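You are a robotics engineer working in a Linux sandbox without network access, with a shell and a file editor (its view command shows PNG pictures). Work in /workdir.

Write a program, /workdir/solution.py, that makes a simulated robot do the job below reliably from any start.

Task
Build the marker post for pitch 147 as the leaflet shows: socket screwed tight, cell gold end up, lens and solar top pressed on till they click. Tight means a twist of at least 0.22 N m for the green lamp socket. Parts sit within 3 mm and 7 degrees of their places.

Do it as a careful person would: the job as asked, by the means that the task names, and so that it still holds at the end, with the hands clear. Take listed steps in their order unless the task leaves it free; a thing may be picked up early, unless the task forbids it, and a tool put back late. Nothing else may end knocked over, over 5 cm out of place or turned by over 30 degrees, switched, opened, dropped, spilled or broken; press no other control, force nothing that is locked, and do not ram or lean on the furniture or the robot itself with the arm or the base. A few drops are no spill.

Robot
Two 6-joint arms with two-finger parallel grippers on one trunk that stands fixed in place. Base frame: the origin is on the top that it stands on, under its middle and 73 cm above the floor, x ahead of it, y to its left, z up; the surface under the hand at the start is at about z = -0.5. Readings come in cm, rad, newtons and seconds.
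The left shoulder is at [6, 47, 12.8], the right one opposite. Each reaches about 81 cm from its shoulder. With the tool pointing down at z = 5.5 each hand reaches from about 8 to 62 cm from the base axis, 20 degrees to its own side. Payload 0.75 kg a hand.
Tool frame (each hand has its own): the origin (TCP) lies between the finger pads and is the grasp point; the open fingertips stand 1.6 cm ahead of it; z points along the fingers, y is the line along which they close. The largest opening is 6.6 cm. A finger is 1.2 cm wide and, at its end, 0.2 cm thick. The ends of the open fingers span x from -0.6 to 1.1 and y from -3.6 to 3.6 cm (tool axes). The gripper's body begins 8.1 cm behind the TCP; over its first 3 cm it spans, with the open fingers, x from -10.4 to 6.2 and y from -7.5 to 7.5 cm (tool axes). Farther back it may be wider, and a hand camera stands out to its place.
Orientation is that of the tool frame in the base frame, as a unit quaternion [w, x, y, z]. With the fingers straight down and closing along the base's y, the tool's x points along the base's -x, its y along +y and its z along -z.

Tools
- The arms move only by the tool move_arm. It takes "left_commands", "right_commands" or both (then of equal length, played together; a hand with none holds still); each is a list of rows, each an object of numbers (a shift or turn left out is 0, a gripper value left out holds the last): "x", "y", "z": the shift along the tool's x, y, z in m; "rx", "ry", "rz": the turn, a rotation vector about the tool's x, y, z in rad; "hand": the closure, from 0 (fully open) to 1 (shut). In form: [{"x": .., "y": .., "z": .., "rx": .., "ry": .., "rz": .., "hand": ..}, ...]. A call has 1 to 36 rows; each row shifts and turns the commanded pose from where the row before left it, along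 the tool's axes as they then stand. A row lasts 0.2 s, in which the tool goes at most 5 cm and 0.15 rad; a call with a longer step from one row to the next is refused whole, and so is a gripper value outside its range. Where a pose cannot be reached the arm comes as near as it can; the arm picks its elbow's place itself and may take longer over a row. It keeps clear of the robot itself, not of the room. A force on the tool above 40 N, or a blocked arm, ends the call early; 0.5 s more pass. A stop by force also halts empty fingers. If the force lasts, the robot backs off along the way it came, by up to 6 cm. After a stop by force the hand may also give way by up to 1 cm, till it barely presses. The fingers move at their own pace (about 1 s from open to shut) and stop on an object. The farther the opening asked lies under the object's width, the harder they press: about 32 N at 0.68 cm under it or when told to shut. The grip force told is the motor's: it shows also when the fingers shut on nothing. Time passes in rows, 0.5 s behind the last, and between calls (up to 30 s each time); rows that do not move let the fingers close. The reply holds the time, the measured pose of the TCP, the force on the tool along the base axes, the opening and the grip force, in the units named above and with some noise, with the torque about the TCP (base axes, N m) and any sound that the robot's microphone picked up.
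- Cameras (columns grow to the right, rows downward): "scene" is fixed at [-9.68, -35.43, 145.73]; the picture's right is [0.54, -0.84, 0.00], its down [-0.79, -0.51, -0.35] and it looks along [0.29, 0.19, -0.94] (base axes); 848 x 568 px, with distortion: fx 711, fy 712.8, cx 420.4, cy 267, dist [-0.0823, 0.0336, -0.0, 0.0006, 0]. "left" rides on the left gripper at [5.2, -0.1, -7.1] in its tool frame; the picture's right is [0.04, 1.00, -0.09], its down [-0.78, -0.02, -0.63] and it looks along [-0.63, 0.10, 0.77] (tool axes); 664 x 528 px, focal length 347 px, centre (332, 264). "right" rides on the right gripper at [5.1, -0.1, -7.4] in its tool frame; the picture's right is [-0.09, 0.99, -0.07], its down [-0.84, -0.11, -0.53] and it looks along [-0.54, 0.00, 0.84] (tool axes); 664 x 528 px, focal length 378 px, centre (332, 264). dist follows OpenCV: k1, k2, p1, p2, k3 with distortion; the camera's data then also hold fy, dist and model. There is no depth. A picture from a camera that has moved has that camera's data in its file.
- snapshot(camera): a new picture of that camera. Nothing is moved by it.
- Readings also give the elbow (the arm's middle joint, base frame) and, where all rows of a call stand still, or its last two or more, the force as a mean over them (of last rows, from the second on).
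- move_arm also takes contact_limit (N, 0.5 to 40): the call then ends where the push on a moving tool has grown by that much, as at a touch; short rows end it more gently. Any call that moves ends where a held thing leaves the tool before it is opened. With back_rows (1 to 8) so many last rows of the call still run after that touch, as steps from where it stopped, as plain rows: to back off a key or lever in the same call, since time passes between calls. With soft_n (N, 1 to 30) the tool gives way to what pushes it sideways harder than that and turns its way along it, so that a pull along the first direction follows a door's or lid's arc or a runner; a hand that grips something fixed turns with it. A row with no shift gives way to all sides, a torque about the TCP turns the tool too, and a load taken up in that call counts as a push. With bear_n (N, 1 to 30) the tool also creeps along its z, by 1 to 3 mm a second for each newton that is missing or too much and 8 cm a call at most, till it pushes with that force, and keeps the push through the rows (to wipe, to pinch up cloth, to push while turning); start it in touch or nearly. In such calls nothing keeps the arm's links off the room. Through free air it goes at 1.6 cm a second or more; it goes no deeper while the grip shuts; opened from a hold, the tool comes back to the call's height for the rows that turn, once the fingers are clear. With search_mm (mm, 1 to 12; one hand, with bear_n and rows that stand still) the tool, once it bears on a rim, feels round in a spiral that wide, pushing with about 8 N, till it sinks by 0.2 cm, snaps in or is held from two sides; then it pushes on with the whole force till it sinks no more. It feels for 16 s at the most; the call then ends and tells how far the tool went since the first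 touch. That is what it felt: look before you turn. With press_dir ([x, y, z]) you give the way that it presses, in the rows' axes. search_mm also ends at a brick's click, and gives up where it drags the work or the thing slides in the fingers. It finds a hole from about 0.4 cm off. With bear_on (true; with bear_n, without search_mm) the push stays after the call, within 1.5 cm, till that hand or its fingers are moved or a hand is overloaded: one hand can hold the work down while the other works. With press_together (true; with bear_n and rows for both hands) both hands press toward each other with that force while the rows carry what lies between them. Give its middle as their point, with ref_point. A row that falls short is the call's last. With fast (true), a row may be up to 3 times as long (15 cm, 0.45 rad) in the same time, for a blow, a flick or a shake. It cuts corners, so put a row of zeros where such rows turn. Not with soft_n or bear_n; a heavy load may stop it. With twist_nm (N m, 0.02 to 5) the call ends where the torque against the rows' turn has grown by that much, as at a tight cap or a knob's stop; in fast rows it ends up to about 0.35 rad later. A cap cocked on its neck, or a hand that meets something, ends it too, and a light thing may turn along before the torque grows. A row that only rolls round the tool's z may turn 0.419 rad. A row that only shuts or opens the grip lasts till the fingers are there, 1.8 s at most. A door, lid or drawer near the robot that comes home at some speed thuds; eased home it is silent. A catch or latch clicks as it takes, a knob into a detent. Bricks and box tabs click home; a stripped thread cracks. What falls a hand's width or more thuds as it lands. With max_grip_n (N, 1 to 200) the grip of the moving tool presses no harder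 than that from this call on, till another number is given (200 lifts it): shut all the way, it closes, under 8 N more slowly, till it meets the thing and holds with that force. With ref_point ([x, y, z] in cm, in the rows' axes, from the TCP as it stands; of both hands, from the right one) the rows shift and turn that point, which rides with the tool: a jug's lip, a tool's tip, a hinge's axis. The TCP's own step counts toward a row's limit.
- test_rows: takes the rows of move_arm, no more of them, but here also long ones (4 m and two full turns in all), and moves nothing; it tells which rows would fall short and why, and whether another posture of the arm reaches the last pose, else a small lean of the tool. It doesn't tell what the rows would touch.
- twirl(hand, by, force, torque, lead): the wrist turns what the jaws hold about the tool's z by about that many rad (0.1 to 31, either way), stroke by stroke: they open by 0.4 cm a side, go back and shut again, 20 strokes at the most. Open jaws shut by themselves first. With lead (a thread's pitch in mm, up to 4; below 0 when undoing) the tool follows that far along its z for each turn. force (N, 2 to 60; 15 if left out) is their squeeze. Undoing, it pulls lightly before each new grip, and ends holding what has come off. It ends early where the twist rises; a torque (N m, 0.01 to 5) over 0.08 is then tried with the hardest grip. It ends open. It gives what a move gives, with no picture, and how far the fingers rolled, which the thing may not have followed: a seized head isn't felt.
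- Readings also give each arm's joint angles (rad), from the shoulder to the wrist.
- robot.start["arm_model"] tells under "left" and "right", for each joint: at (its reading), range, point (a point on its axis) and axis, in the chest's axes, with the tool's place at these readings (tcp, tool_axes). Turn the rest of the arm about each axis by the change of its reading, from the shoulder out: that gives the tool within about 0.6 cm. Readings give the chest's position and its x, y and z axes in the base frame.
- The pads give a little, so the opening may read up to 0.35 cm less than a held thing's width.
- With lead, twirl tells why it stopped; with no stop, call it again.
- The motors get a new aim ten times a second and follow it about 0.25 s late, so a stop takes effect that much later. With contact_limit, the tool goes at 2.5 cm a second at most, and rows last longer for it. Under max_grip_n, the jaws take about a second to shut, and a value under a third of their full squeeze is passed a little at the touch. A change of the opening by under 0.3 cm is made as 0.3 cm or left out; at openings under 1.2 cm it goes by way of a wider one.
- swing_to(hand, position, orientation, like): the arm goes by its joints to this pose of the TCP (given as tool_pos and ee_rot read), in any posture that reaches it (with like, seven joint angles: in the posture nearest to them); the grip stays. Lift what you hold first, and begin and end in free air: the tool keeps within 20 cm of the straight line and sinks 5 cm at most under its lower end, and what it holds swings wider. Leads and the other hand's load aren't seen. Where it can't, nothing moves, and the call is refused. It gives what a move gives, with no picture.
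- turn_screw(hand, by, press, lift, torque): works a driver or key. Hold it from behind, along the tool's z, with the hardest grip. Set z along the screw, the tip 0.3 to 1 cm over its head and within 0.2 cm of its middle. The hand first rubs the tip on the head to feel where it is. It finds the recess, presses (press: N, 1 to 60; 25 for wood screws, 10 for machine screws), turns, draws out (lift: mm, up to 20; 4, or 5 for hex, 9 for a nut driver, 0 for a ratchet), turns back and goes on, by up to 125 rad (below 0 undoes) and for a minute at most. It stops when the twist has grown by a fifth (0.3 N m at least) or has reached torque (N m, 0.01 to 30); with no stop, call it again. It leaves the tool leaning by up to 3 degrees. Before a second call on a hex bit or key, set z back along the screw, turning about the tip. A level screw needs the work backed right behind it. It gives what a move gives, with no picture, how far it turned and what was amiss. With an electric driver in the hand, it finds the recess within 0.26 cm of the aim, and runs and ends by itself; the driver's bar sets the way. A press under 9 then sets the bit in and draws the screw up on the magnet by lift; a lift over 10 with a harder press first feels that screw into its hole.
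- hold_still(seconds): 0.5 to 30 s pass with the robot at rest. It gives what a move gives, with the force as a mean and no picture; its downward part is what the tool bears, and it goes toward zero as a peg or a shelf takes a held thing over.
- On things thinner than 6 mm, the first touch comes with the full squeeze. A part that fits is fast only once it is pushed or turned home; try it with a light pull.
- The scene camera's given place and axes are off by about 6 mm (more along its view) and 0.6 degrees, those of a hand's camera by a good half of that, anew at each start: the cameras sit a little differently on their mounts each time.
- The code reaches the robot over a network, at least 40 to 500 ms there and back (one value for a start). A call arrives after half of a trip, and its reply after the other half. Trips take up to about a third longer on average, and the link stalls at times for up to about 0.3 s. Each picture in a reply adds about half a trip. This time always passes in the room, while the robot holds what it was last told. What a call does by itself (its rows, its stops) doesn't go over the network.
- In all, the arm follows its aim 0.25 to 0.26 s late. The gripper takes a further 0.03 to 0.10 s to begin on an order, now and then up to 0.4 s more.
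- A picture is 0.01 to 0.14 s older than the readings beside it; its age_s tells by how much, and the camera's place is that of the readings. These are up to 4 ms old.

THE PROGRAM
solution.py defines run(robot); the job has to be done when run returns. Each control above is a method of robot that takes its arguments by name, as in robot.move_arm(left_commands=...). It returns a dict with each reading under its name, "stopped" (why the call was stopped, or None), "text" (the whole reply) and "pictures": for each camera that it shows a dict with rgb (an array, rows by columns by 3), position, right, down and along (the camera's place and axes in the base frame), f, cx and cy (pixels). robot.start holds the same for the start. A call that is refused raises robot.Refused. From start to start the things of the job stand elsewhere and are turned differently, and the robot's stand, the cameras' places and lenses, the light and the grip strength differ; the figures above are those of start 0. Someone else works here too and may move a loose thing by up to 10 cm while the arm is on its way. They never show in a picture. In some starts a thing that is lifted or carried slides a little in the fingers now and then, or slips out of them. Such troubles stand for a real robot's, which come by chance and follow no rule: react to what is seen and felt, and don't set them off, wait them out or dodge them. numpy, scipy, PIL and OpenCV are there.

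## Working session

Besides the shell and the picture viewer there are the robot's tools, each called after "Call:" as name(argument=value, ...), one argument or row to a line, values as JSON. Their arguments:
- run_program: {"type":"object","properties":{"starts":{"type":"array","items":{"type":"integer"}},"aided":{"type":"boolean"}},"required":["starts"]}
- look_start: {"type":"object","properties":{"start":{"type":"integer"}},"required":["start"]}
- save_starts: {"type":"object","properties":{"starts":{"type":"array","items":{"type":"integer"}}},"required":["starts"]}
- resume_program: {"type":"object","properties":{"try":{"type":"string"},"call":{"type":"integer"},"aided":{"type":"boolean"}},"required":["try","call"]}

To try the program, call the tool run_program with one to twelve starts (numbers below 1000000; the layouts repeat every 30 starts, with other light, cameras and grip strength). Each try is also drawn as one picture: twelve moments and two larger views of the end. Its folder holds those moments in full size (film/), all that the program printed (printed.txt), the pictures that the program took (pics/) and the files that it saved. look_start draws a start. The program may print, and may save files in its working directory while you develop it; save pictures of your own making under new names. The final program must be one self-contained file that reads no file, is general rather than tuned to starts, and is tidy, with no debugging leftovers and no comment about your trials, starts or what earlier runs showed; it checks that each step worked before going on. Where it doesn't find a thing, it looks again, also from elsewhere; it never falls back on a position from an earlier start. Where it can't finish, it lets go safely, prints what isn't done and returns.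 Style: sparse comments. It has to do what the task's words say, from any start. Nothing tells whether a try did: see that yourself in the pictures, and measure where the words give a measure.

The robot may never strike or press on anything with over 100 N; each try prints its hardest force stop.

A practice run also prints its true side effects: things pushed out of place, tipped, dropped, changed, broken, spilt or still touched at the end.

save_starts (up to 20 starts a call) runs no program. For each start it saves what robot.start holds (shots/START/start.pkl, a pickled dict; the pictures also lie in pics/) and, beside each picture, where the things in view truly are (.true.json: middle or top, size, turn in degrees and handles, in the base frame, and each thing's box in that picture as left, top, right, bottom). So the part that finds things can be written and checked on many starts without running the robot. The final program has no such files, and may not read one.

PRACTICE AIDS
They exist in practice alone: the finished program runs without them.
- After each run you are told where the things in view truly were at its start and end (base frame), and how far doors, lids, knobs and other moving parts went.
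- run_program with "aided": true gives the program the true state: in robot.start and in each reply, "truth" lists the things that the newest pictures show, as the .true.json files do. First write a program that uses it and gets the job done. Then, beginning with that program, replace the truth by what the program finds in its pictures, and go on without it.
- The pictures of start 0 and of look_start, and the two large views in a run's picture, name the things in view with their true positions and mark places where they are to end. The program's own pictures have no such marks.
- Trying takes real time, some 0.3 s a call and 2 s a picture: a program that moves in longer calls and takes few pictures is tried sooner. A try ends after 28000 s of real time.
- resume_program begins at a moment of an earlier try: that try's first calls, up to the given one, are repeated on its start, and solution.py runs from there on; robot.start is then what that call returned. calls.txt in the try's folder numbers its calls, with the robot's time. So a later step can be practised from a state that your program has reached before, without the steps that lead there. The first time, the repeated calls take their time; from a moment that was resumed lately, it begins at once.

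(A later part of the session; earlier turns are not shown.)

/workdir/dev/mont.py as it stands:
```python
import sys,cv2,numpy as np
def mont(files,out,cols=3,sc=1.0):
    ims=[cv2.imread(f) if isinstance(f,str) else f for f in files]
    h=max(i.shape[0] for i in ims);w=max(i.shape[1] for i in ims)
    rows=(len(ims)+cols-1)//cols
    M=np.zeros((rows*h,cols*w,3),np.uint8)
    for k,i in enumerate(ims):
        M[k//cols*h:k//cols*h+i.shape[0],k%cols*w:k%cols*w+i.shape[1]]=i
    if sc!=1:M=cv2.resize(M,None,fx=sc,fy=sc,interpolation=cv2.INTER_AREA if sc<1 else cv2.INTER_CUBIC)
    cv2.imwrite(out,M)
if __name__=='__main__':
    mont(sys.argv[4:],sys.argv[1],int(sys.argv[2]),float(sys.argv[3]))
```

View /tmp/m.png

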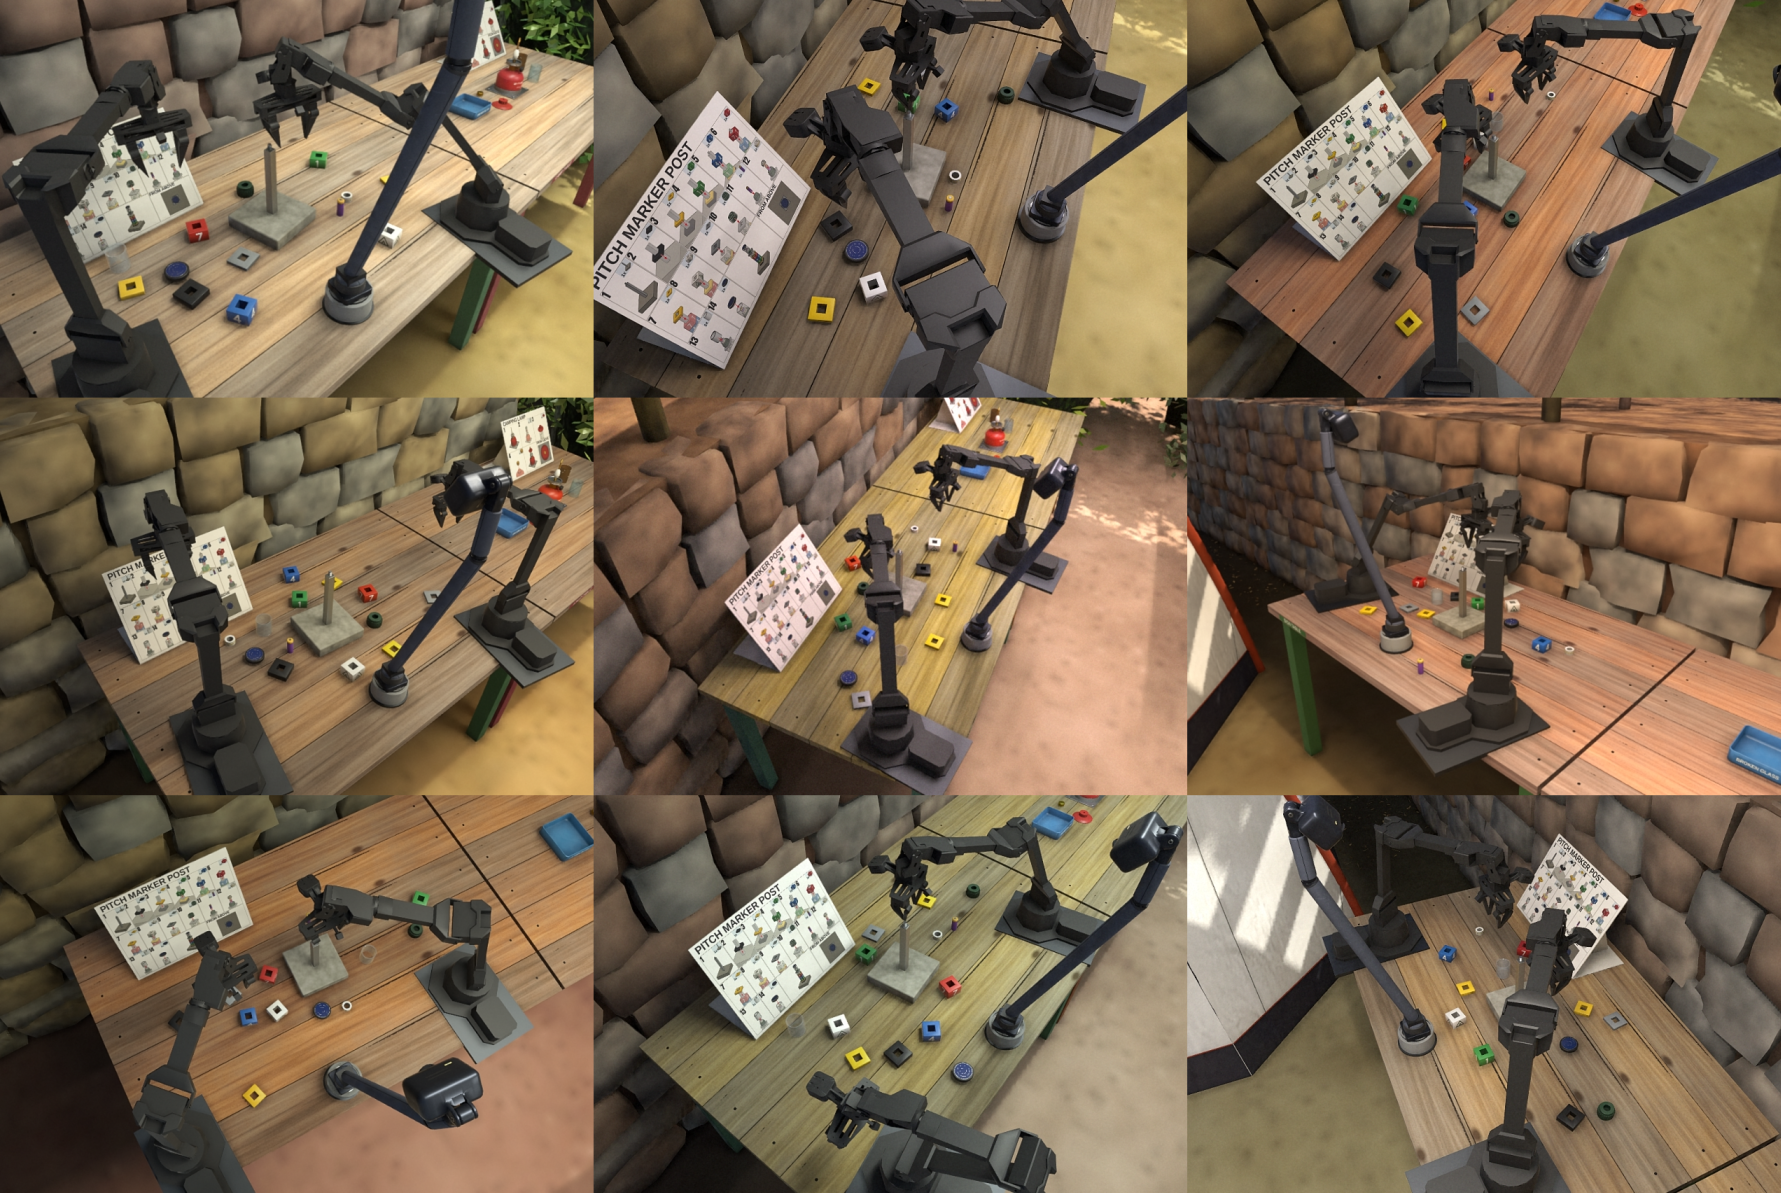

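View /tmp/l.png

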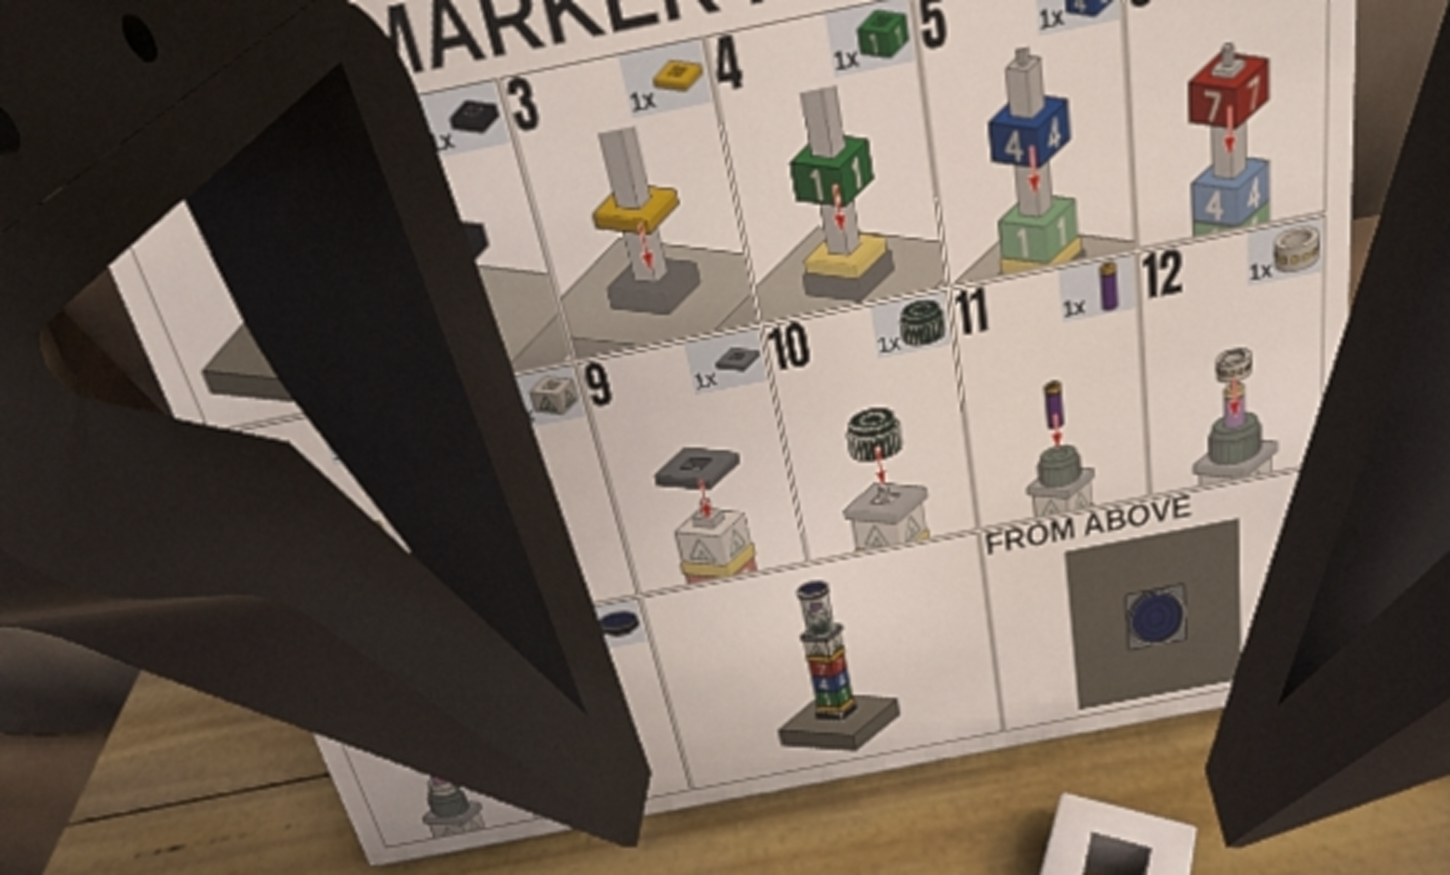

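```bash
cd /workdir; python3 dev/mont.py /tmp/m.png 4 0.55 shots/{10,11,12,13,14,15,16,17,18,19,20,21,22,23,24,25,26,27,28,29}/pics/000_scene.png
cat > /tmp/a.py <<'E'
import pickle,json,numpy as np
for i in [0,30,1,31,2,32,7,37]:
    t=json.load(open(f'shots/{i}/pics/000_scene.true.json'))['things']
    s=pickle.load(open(f'shots/{i}/start.pkl','rb'))
    print(i,len(t),s['pictures']['scene']['position'],s['left_tool_pos'],s['right_tool_pos'],[(p['rgb'].shape,p['f']) for p in s['pictures'].values()])
    for x in t[:2]+t[-3:]: print('   ',x['name'],x['centre'],x['size'],x['yaw'],x['tilt'],x['foot_top_z'])
P=[]
for i in range(40):
    t=json.load(open(f'shots/{i}/pics/000_scene.true.json'))['things']
    P+=[x['centre'] for x in t if x['name'] not in('leaflet','marker post foot')]
    q=np.array([x['centre'][:2] for x in t if x['name'] not in('leaflet','marker post foot')])
    d=np.linalg.norm(q[:,None]-q[None],axis=2)+np.eye(len(q))*100
    print(round(d.min(),1),end=' ')
P=np.array(P);print(P.min(0),P.max(0))
import cv2
M=np.full((900,1400,3),255,np.uint8)
f=lambda p:(int(700-p[1]*10),int(750-p[0]*10))
for p in P: cv2.circle(M,f(p),4,(0,0,0),-1)
for i in range(40):
    for x in json.load(open(f'shots/{i}/pics/000_scene.true.json'))['things']:
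        if x['name']=='leaflet':cv2.circle(M,f(x['centre']),5,(255,0,0),-1)
        if x['name']=='marker post foot':cv2.circle(M,f(x['centre']),5,(0,0,255),-1)
for y in(47,-47):
    for r in(1,20,50,60):cv2.circle(M,f((6,y)),r*10,(0,150,0),1)
cv2.circle(M,f((0,0)),50,(0,0,0),1)
cv2.imwrite('/tmp/l.png',M)
E
python3 /tmp/a.py; python3 -c "import torch" ; pip list 2>/dev/null; which gcc g++ cc clang; free -g; lscpu | grep -E "Model name|Flags" | cut -c1-1500; df -h /workdir
```

```text
0 15 [ -9.68 -35.43 145.73] [35.99, 21.16, 22.24] [33.84, -9.78, 22.11] [((568, 848, 3), 711.0), ((528, 664, 3), 377.7), ((528, 664, 3), 347.4)]
    black post plinth [27.5, 12.4, 0.3] [5.2, 5.2, 1.7] 151.0 0 [-0.5, 1.2]
    yellow reflector band [23.8, -52.8, 0.0] [4.7, 4.7, 1.1] 134.0 0 [-0.5, 0.6]
    black solar top [44.0, -27.0, 0.3] [5.2, 5.2, 1.7] -76.0 0 [-0.5, 1.2]
    marker post foot [30.9, -8.5, 10.0] [14.8, 14.8, 21.0] -80.0 0 [-0.5, 20.5]
    leaflet [57.8, 26.3, 11.9] [39.2, 18.0, 24.8] -80.0 0 [-0.5, 24.3]
30 15 [-30.84  56.92 118.48] [36.26, 20.7, 22.23] [33.09, -12.08, 22.13] [((568, 848, 3), 704.0), ((528, 664, 3), 345.7), ((528, 664, 3), 396.9)]
    black post plinth [27.5, 12.4, 0.3] [5.2, 5.2, 1.7] 151.0 0 [-0.5, 1.2]
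    yellow reflector band [23.8, -52.8, 0.0] [4.7, 4.7, 1.1] 134.0 0 [-0.5, 0.6]
    black solar top [44.0, -27.0, 0.3] [5.2, 5.2, 1.7] -76.0 0 [-0.5, 1.2]
    marker post foot [30.9, -8.5, 10.0] [14.8, 14.8, 21.0] -80.0 0 [-0.5, 20.5]
    leaflet [57.8, 26.3, 11.9] [39.2, 18.0, 24.8] -80.0 0 [-0.5, 24.3]
1 15 [-51.25  42.77  75.56] [32.98, 25.66, 25.41] [28.8, -2.5, 25.77] [((568, 848, 3), 664.5), ((528, 664, 3), 324.6), ((528, 664, 3), 399.7)]
    black post plinth [19.1, 27.8, 0.7] [5.7, 5.7, 1.8] -64.0 0 [-0.2, 1.6]
    yellow reflector band [27.7, 38.8, 0.4] [5.2, 5.2, 1.2] -98.0 0 [-0.2, 1.0]
    black solar top [26.9, 28.4, 0.7] [5.7, 5.7, 1.8] -119.0 0 [-0.2, 1.6]
    marker post foot [32.9, 0.5, 11.4] [16.3, 16.3, 23.2] -67.0 0 [-0.2, 23.0]
    leaflet [53.7, 34.0, 12.0] [38.8, 17.8, 24.5] -77.0 0 [-0.2, 24.3]
31 15 [-53.5   38.25  76.19] [33.52, 30.29, 25.72] [28.82, -1.6, 22.63] [((568, 848, 3), 701.0), ((528, 664, 3), 332.7), ((528, 664, 3), 384.0)]
    black post plinth [19.1, 27.8, 0.7] [5.7, 5.7, 1.8] -64.0 0 [-0.2, 1.6]
    yellow reflector band [27.7, 38.8, 0.4] [5.2, 5.2, 1.2] -98.0 0 [-0.2, 1.0]
    black solar top [26.9, 28.4, 0.7] [5.7, 5.7, 1.8] -119.0 0 [-0.2, 1.6]
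    marker post foot [32.9, 0.5, 11.4] [16.3, 16.3, 23.2] -67.0 0 [-0.2, 23.0]
    leaflet [53.7, 34.0, 12.0] [38.8, 17.8, 24.5] -77.0 0 [-0.2, 24.3]
2 15 [ 6.3  64.01 92.9 ] [33.43, 25.12, 25.34] [34.99, -4.27, 21.75] [((568, 848, 3), 674.3), ((528, 664, 3), 321.6), ((528, 664, 3), 358.8)]
    black post plinth [42.2, 21.4, -0.1] [5.4, 5.4, 1.7] -117.0 0 [-0.9, 0.8]
    yellow reflector band [56.4, -22.2, -0.4] [4.9, 4.9, 1.2] -94.0 0 [-0.9, 0.2]
    black solar top [34.9, 25.2, -0.1] [5.4, 5.4, 1.7] 97.0 0 [-0.9, 0.8]
    marker post foot [33.9, 0.8, 10.1] [15.5, 15.5, 22.1] -84.0 0 [-0.9, 21.1]
    leaflet [59.9, 38.4, 13.2] [44.7, 20.5, 28.2] -81.0 0 [-0.9, 27.3]
32 15 [-34.95  62.36  66.94] [29.32, 19.88, 30.46] [34.92, -3.67, 21.9] [((568, 848, 3), 652.1), ((528, 664, 3), 350.9), ((528, 664, 3), 346.5)]
    black post plinth [42.2, 21.4, -0.1] [5.4, 5.4, 1.7] -117.0 0 [-0.9, 0.8]
    yellow reflector band [56.4, -22.2, -0.4] [4.9, 4.9, 1.2] -94.0 0 [-0.9, 0.2]
    black solar top [34.9, 25.3, -0.1] [5.4, 5.4, 1.7] 97.0 0 [-0.9, 0.8]
    marker post foot [33.9, 0.8, 10.1] [15.5, 15.5, 22.1] -84.0 0 [-0.9, 21.1]
    leaflet [59.9, 38.4, 13.2] [44.7, 20.5, 28.2] -81.0 0 [-0.9, 27.3]
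7 15 [ -7.26  24.29 143.52] [31.43, 16.06, 25.7] [33.44, -12.98, 23.02] [((568, 848, 3), 718.1), ((528, 664, 3), 342.9), ((528, 664, 3), 364.1)]
    black post plinth [38.4, 31.9, 0.4] [5.2, 5.2, 1.7] 112.0 0 [-0.4, 1.3]
    yellow reflector band [42.5, -32.8, 0.1] [4.8, 4.8, 1.1] -106.0 0 [-0.4, 0.7]
    black solar top [20.5, -5.7, 0.4] [5.2, 5.2, 1.7] -80.0 0 [-0.4, 1.3]
    marker post foot [33.5, -10.4, 10.8] [15.0, 15.0, 21.3] -96.0 5 [-0.4, 22.0]
    leaflet [64.8, 17.2, 11.9] [38.9, 17.9, 24.6] -92.0 0 [-0.4, 24.2]
37 15 [-0.71 45.59 96.17] [29.34, 19.7, 25.95] [34.54, -7.38, 22.2] [((568, 848, 3), 647.4), ((528, 664, 3), 391.4), ((528, 664, 3), 344.0)]
    black post plinth [38.4, 31.9, 0.4] [5.2, 5.2, 1.7] 112.0 0 [-0.4, 1.3]
    yellow reflector band [42.5, -32.8, 0.1] [4.8, 4.8, 1.1] -106.0 0 [-0.4, 0.7]
    black solar top [20.5, -5.7, 0.4] [5.2, 5.2, 1.7] -80.0 0 [-0.4, 1.3]
    marker post foot [33.4, -11.3, 10.2] [15.0, 15.0, 21.3] -96.0 0 [-0.4, 20.9]
    leaflet [64.8, 17.2, 11.9] [38.9, 17.9, 24.6] -92.0 0 [-0.4, 24.2]
9.5 7.2 8.2 8.9 8.3 8.6 8.4 7.5 6.8 9.1 7.5 5.7 9.5 7.9 7.3 7.8 8.9 5.9 6.2 6.4 9.4 7.2 7.4 6.2 9.8 8.5 8.0 7.6 7.2 8.2 9.5 7.2 8.3 8.9 8.3 8.6 8.4 7.5 10.2 9.1 [ -7.5 -64.8  -0.5] [62.5 53.3  2.4]
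               total        used        free      shared  buff/cache   available
Mem:               3           0           3           0           0           3
Swap:              0           0           0
Filesystem      Size  Used Avail Use% Mounted on
/dev/vda        252G  1.6G   80G   2% /Traceback (most recent call last):
  File "<string>", line 1, in <module>
    import torch
ModuleNotFoundError: No module named 'torch'
which: no gcc in (/usr/local/sbin:/usr/local/bin:/usr/sbin:/usr/bin:/sbin:/bin)
which: no g++ in (/usr/local/sbin:/usr/local/bin:/usr/sbin:/usr/bin:/sbin:/bin)
which: no cc in (/usr/local/sbin:/usr/local/bin:/usr/sbin:/usr/bin:/sbin:/bin)
which: no clang in (/usr/local/sbin:/usr/local/bin:/usr/sbin:/usr/bin:/sbin:/bin)
bash: lscpu: command not found
```

View /tmp/m.png

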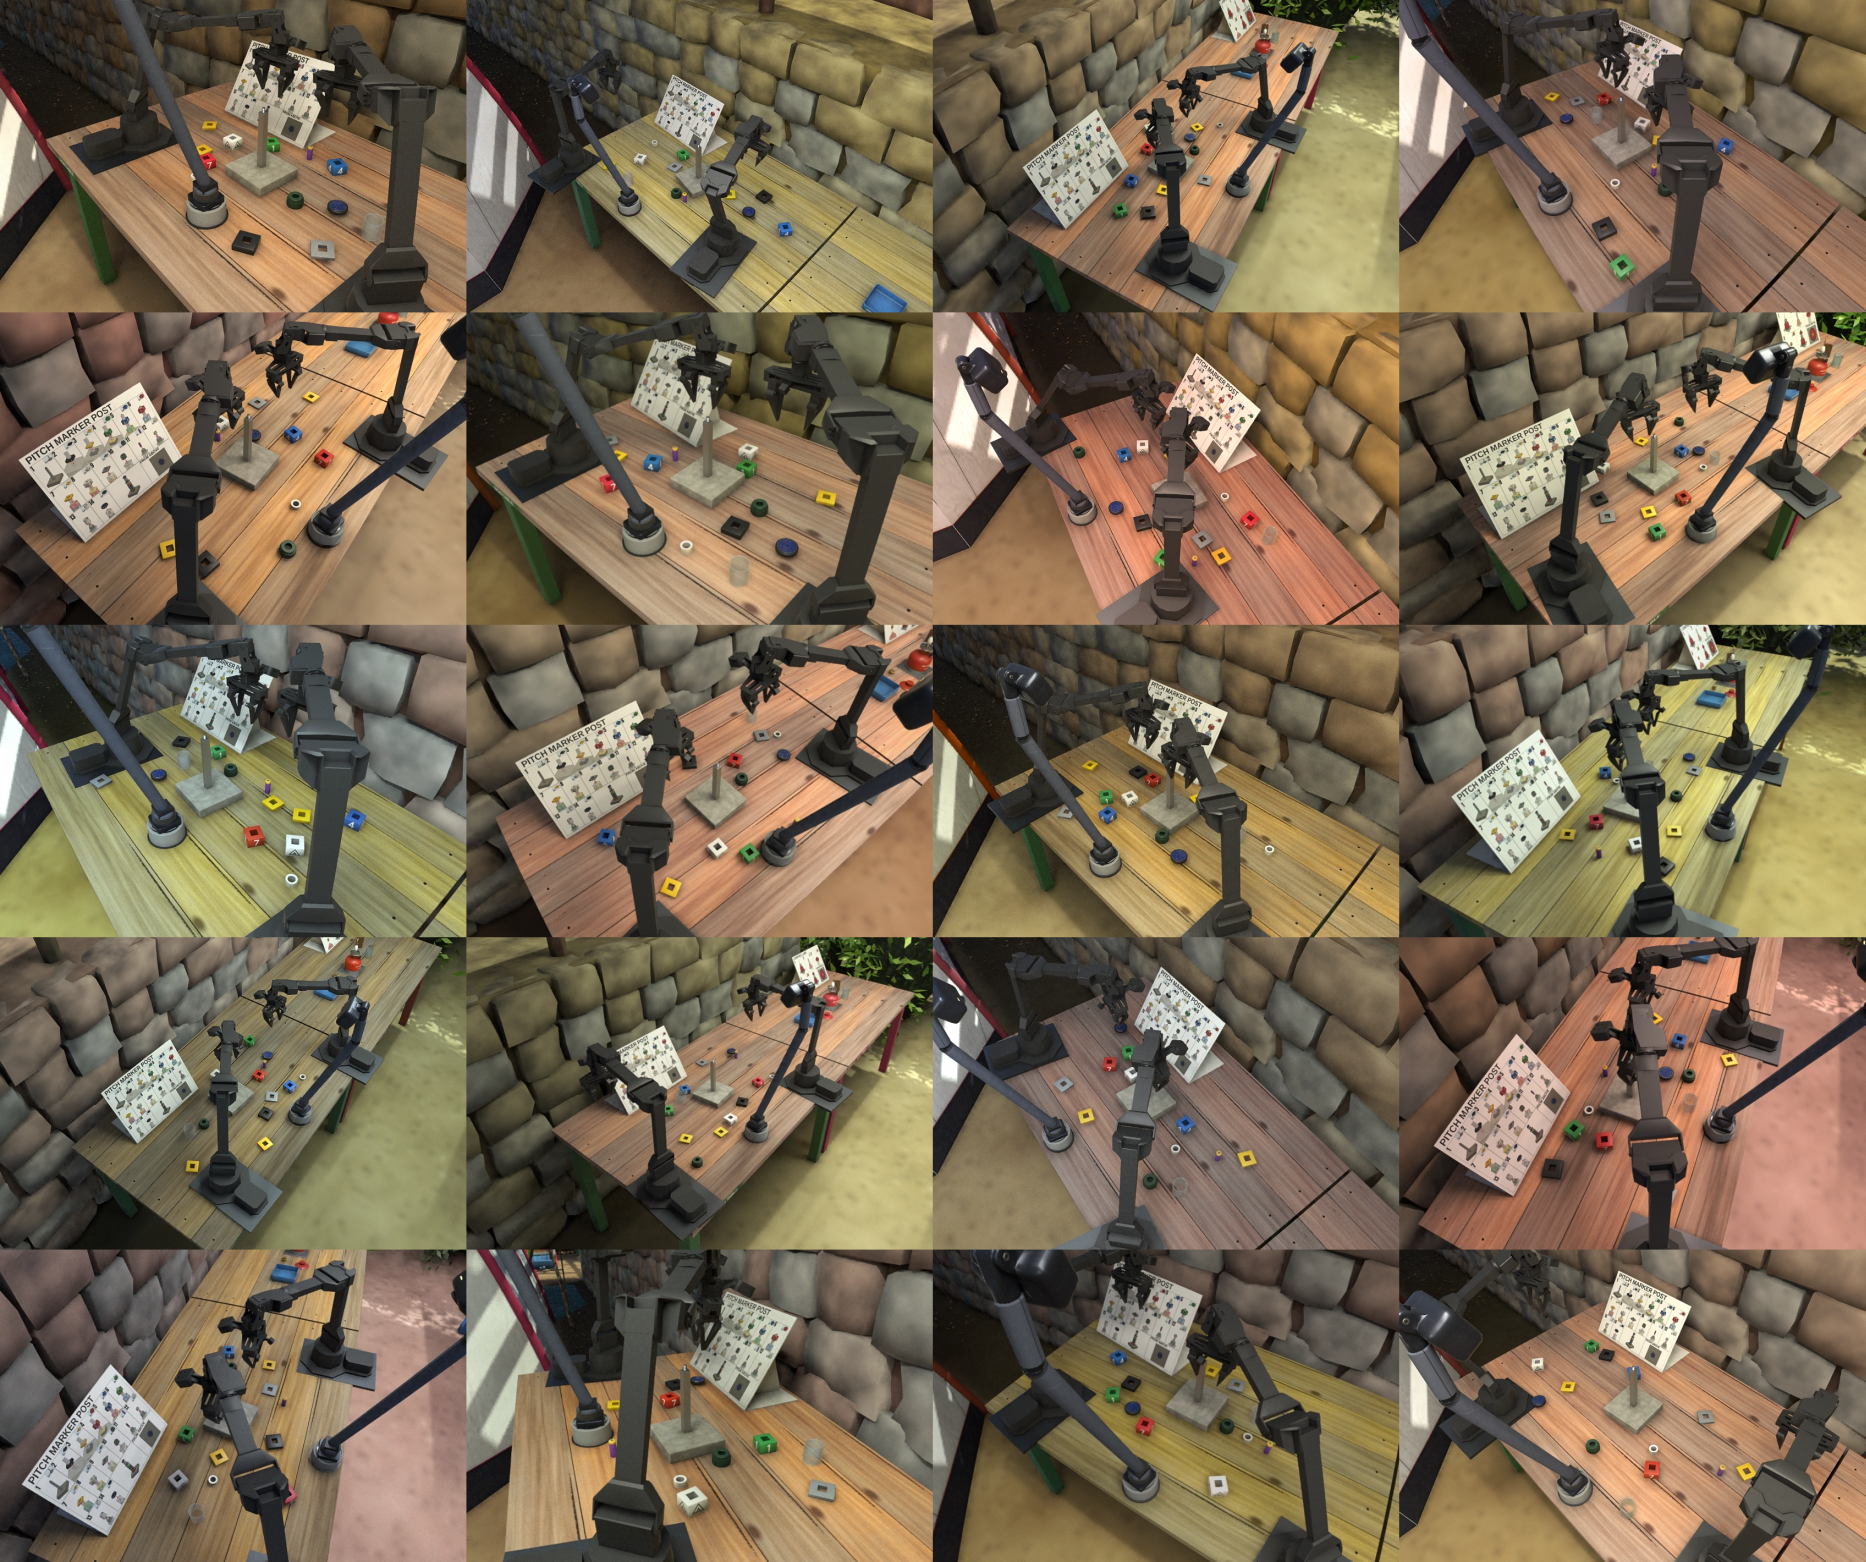

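View /tmp/l.png

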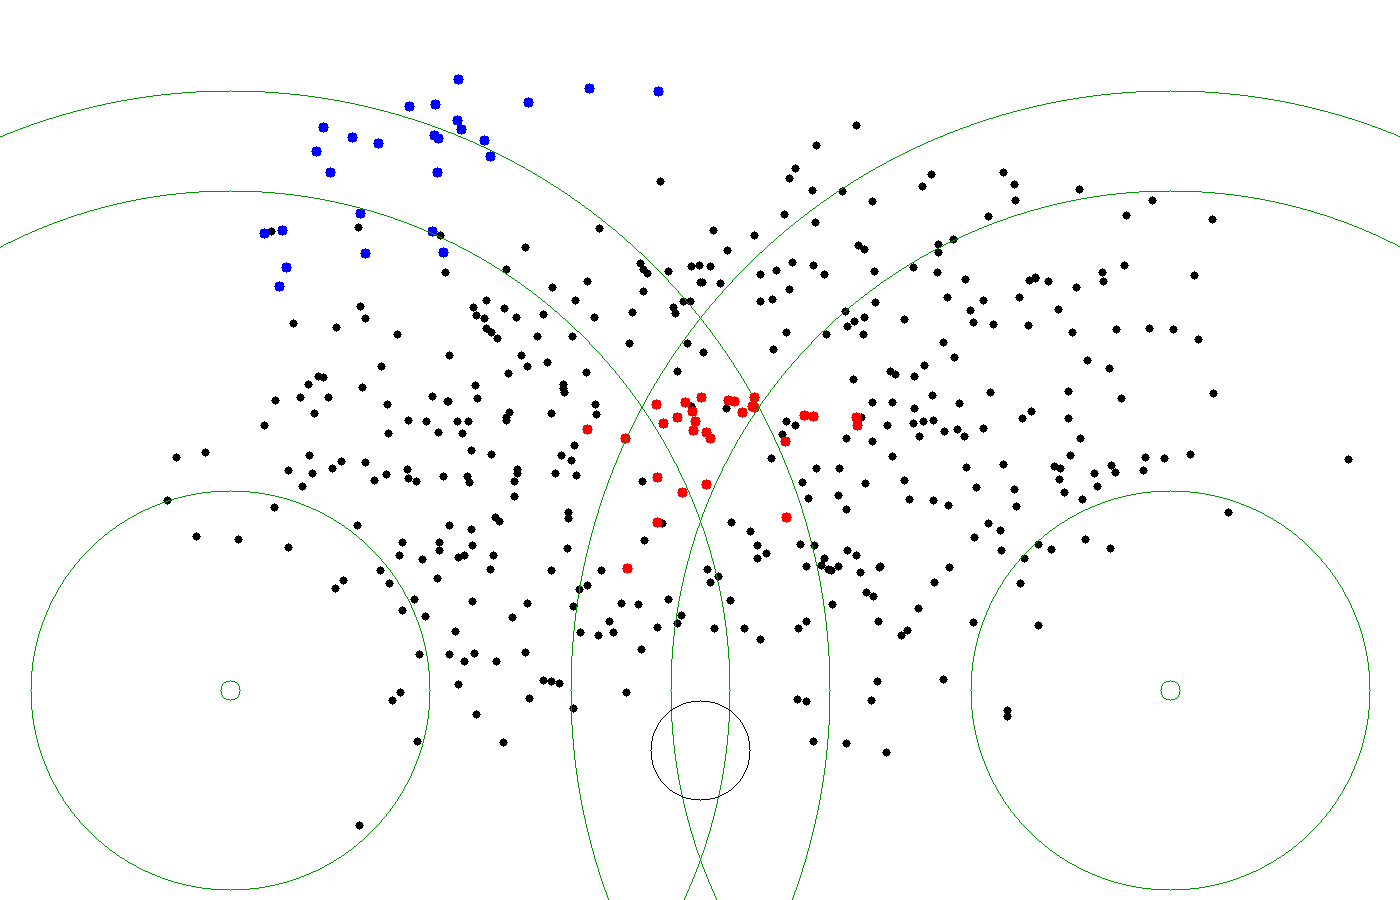

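```bash
cd /workdir; cat > /tmp/a.py <<'E'
import pickle,json,numpy as np
from scipy.spatial.transform import Rotation as Ro
np.set_printoptions(precision=2,suppress=True,linewidth=200)
for i in range(0,40,2):
    s=pickle.load(open(f'shots/{i}/start.pkl','rb'))
    o=[]
    for h in('left','right'):
        R=Ro.from_quat(s[h+'_ee_rot'],scalar_first=True).as_matrix();p=np.array(s[h+'_tool_pos']);c=s['pictures'][h]
        o+=[R.T@(c['position']-p),R.T@c['along'],c['f'],c.get('dist')]
    print(i,*o)
import cv2
from dev.mont import mont
a=cv2.imread('shots/1/pics/000_scene.png')[70:270,60:480]
b=cv2.imread('shots/10/pics/000_scene.png')[0:200,400:820]
c=cv2.imread('shots/15/pics/000_scene.png')[0:200,330:750]
d=cv2.imread('shots/18/pics/000_scene.png')[0:200,300:720]
mont([a,b,c,d],'/tmp/m.png',2,2.3)
mont([f'shots/{i}/pics/000_{h}.png' for i in(1,2,3,5,7,9) for h in('left','right')],'/tmp/l.png',4,0.7)
E
PYTHONPATH=. python3 /tmp/a.py
```

```text
0 [ 5.14 -0.04 -7.06] [-0.63  0.1   0.77] 347.4 None [ 5.17 -0.06 -7.34] [-0.54  0.01  0.84] 377.7 None
2 [ 4.71  0.07 -6.77] [-0.52  0.08  0.85] 358.8 None [ 5.34  0.1  -7.01] [-0.57  0.04  0.82] 321.6 None
4 [ 4.97 -0.19 -7.08] [-0.64  0.06  0.77] 369.8 None [ 5.25 -0.3  -7.1 ] [-0.6  -0.04  0.8 ] 344.4 None
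6 [ 5.39 -0.32 -7.26] [-0.6   0.03  0.8 ] 357.3 None [ 5.5   0.74 -7.36] [-0.56 -0.01  0.83] 370.4 None
8 [ 5.15 -0.24 -7.11] [-0.52 -0.02  0.85] 376.3 None [ 4.62 -0.07 -7.01] [-0.6  -0.01  0.8 ] 371.8 None
10 [ 4.96 -0.19 -7.39] [-0.57 -0.02  0.82] 372.6 None [ 4.89  0.77 -7.17] [-0.51 -0.09  0.86] 356.8 None
12 [ 4.91 -0.6  -7.43] [-0.6  -0.03  0.8 ] 323.8 None [ 4.63  0.13 -6.89] [-0.54 -0.    0.84] 390.5 None
14 [ 4.65 -0.5  -7.01] [-0.64 -0.01  0.76] 381.9 None [ 4.97  0.24 -6.94] [-0.6  -0.05  0.8 ] 365.9 None
16 [ 5.47  0.19 -7.18] [-0.55  0.01  0.84] 379.4 None [ 5.18  0.35 -7.14] [-0.63 -0.09  0.77] 363.3 None
18 [ 5.37  0.11 -7.07] [-0.55  0.06  0.83] 369.9 None [ 5.36  0.15 -7.04] [-0.59 -0.01  0.8 ] 340.3 None
20 [ 4.94 -0.43 -6.99] [-0.59  0.    0.81] 346.7 None [ 5.01  0.04 -7.19] [-0.51  0.03  0.86] 408.2 None
22 [ 4.73 -0.71 -7.1 ] [-0.57 -0.01  0.82] 338.2 None [ 5.51 -0.04 -7.23] [-0.51  0.03  0.86] 345.9 None
24 [ 5.24  0.2  -6.89] [-0.56  0.03  0.83] 358.9 None [ 5.64  0.58 -7.22] [-0.54 -0.06  0.84] 352.0 None
26 [ 5.12 -0.89 -7.06] [-0.54  0.05  0.84] 353.6 None [ 5.4   0.21 -7.06] [-0.6  -0.06  0.79] 363.6 None
28 [ 5.71 -0.35 -7.36] [-0.64 -0.01  0.77] 383.5 None [ 4.66 -0.13 -6.96] [-0.63  0.03  0.77] 382.9 None
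30 [ 5.48 -0.92 -7.13] [-0.51  0.08  0.86] 396.9 None [ 4.62  0.83 -7.09] [-0.51 -0.07  0.86] 345.7 None
32 [ 5.07 -0.24 -7.11] [-0.64  0.    0.77] 346.5 None [ 4.89 -0.16 -7.2 ] [-0.52 -0.09  0.85] 350.9 None
34 [ 5.03 -0.82 -6.98] [-0.64 -0.02  0.77] 352.1 None [ 5.24  0.89 -6.82] [-0.64 -0.03  0.77] 350.9 None
36 [ 5.15 -0.18 -7.19] [-0.55  0.02  0.84] 399.7 None [ 4.99  0.62 -7.  ] [-0.56  0.01  0.83] 334.8 None
38 [ 4.8  -0.07 -7.3 ] [-0.61 -0.02  0.79] 329.3 None [ 4.78 -0.29 -6.84] [-0.52  0.02  0.85] 374.8 NoneTraceback (most recent call last):
  File "/tmp/a.py", line 11, in <module>
    import cv2
ModuleNotFoundError: No module named 'cv2'
```

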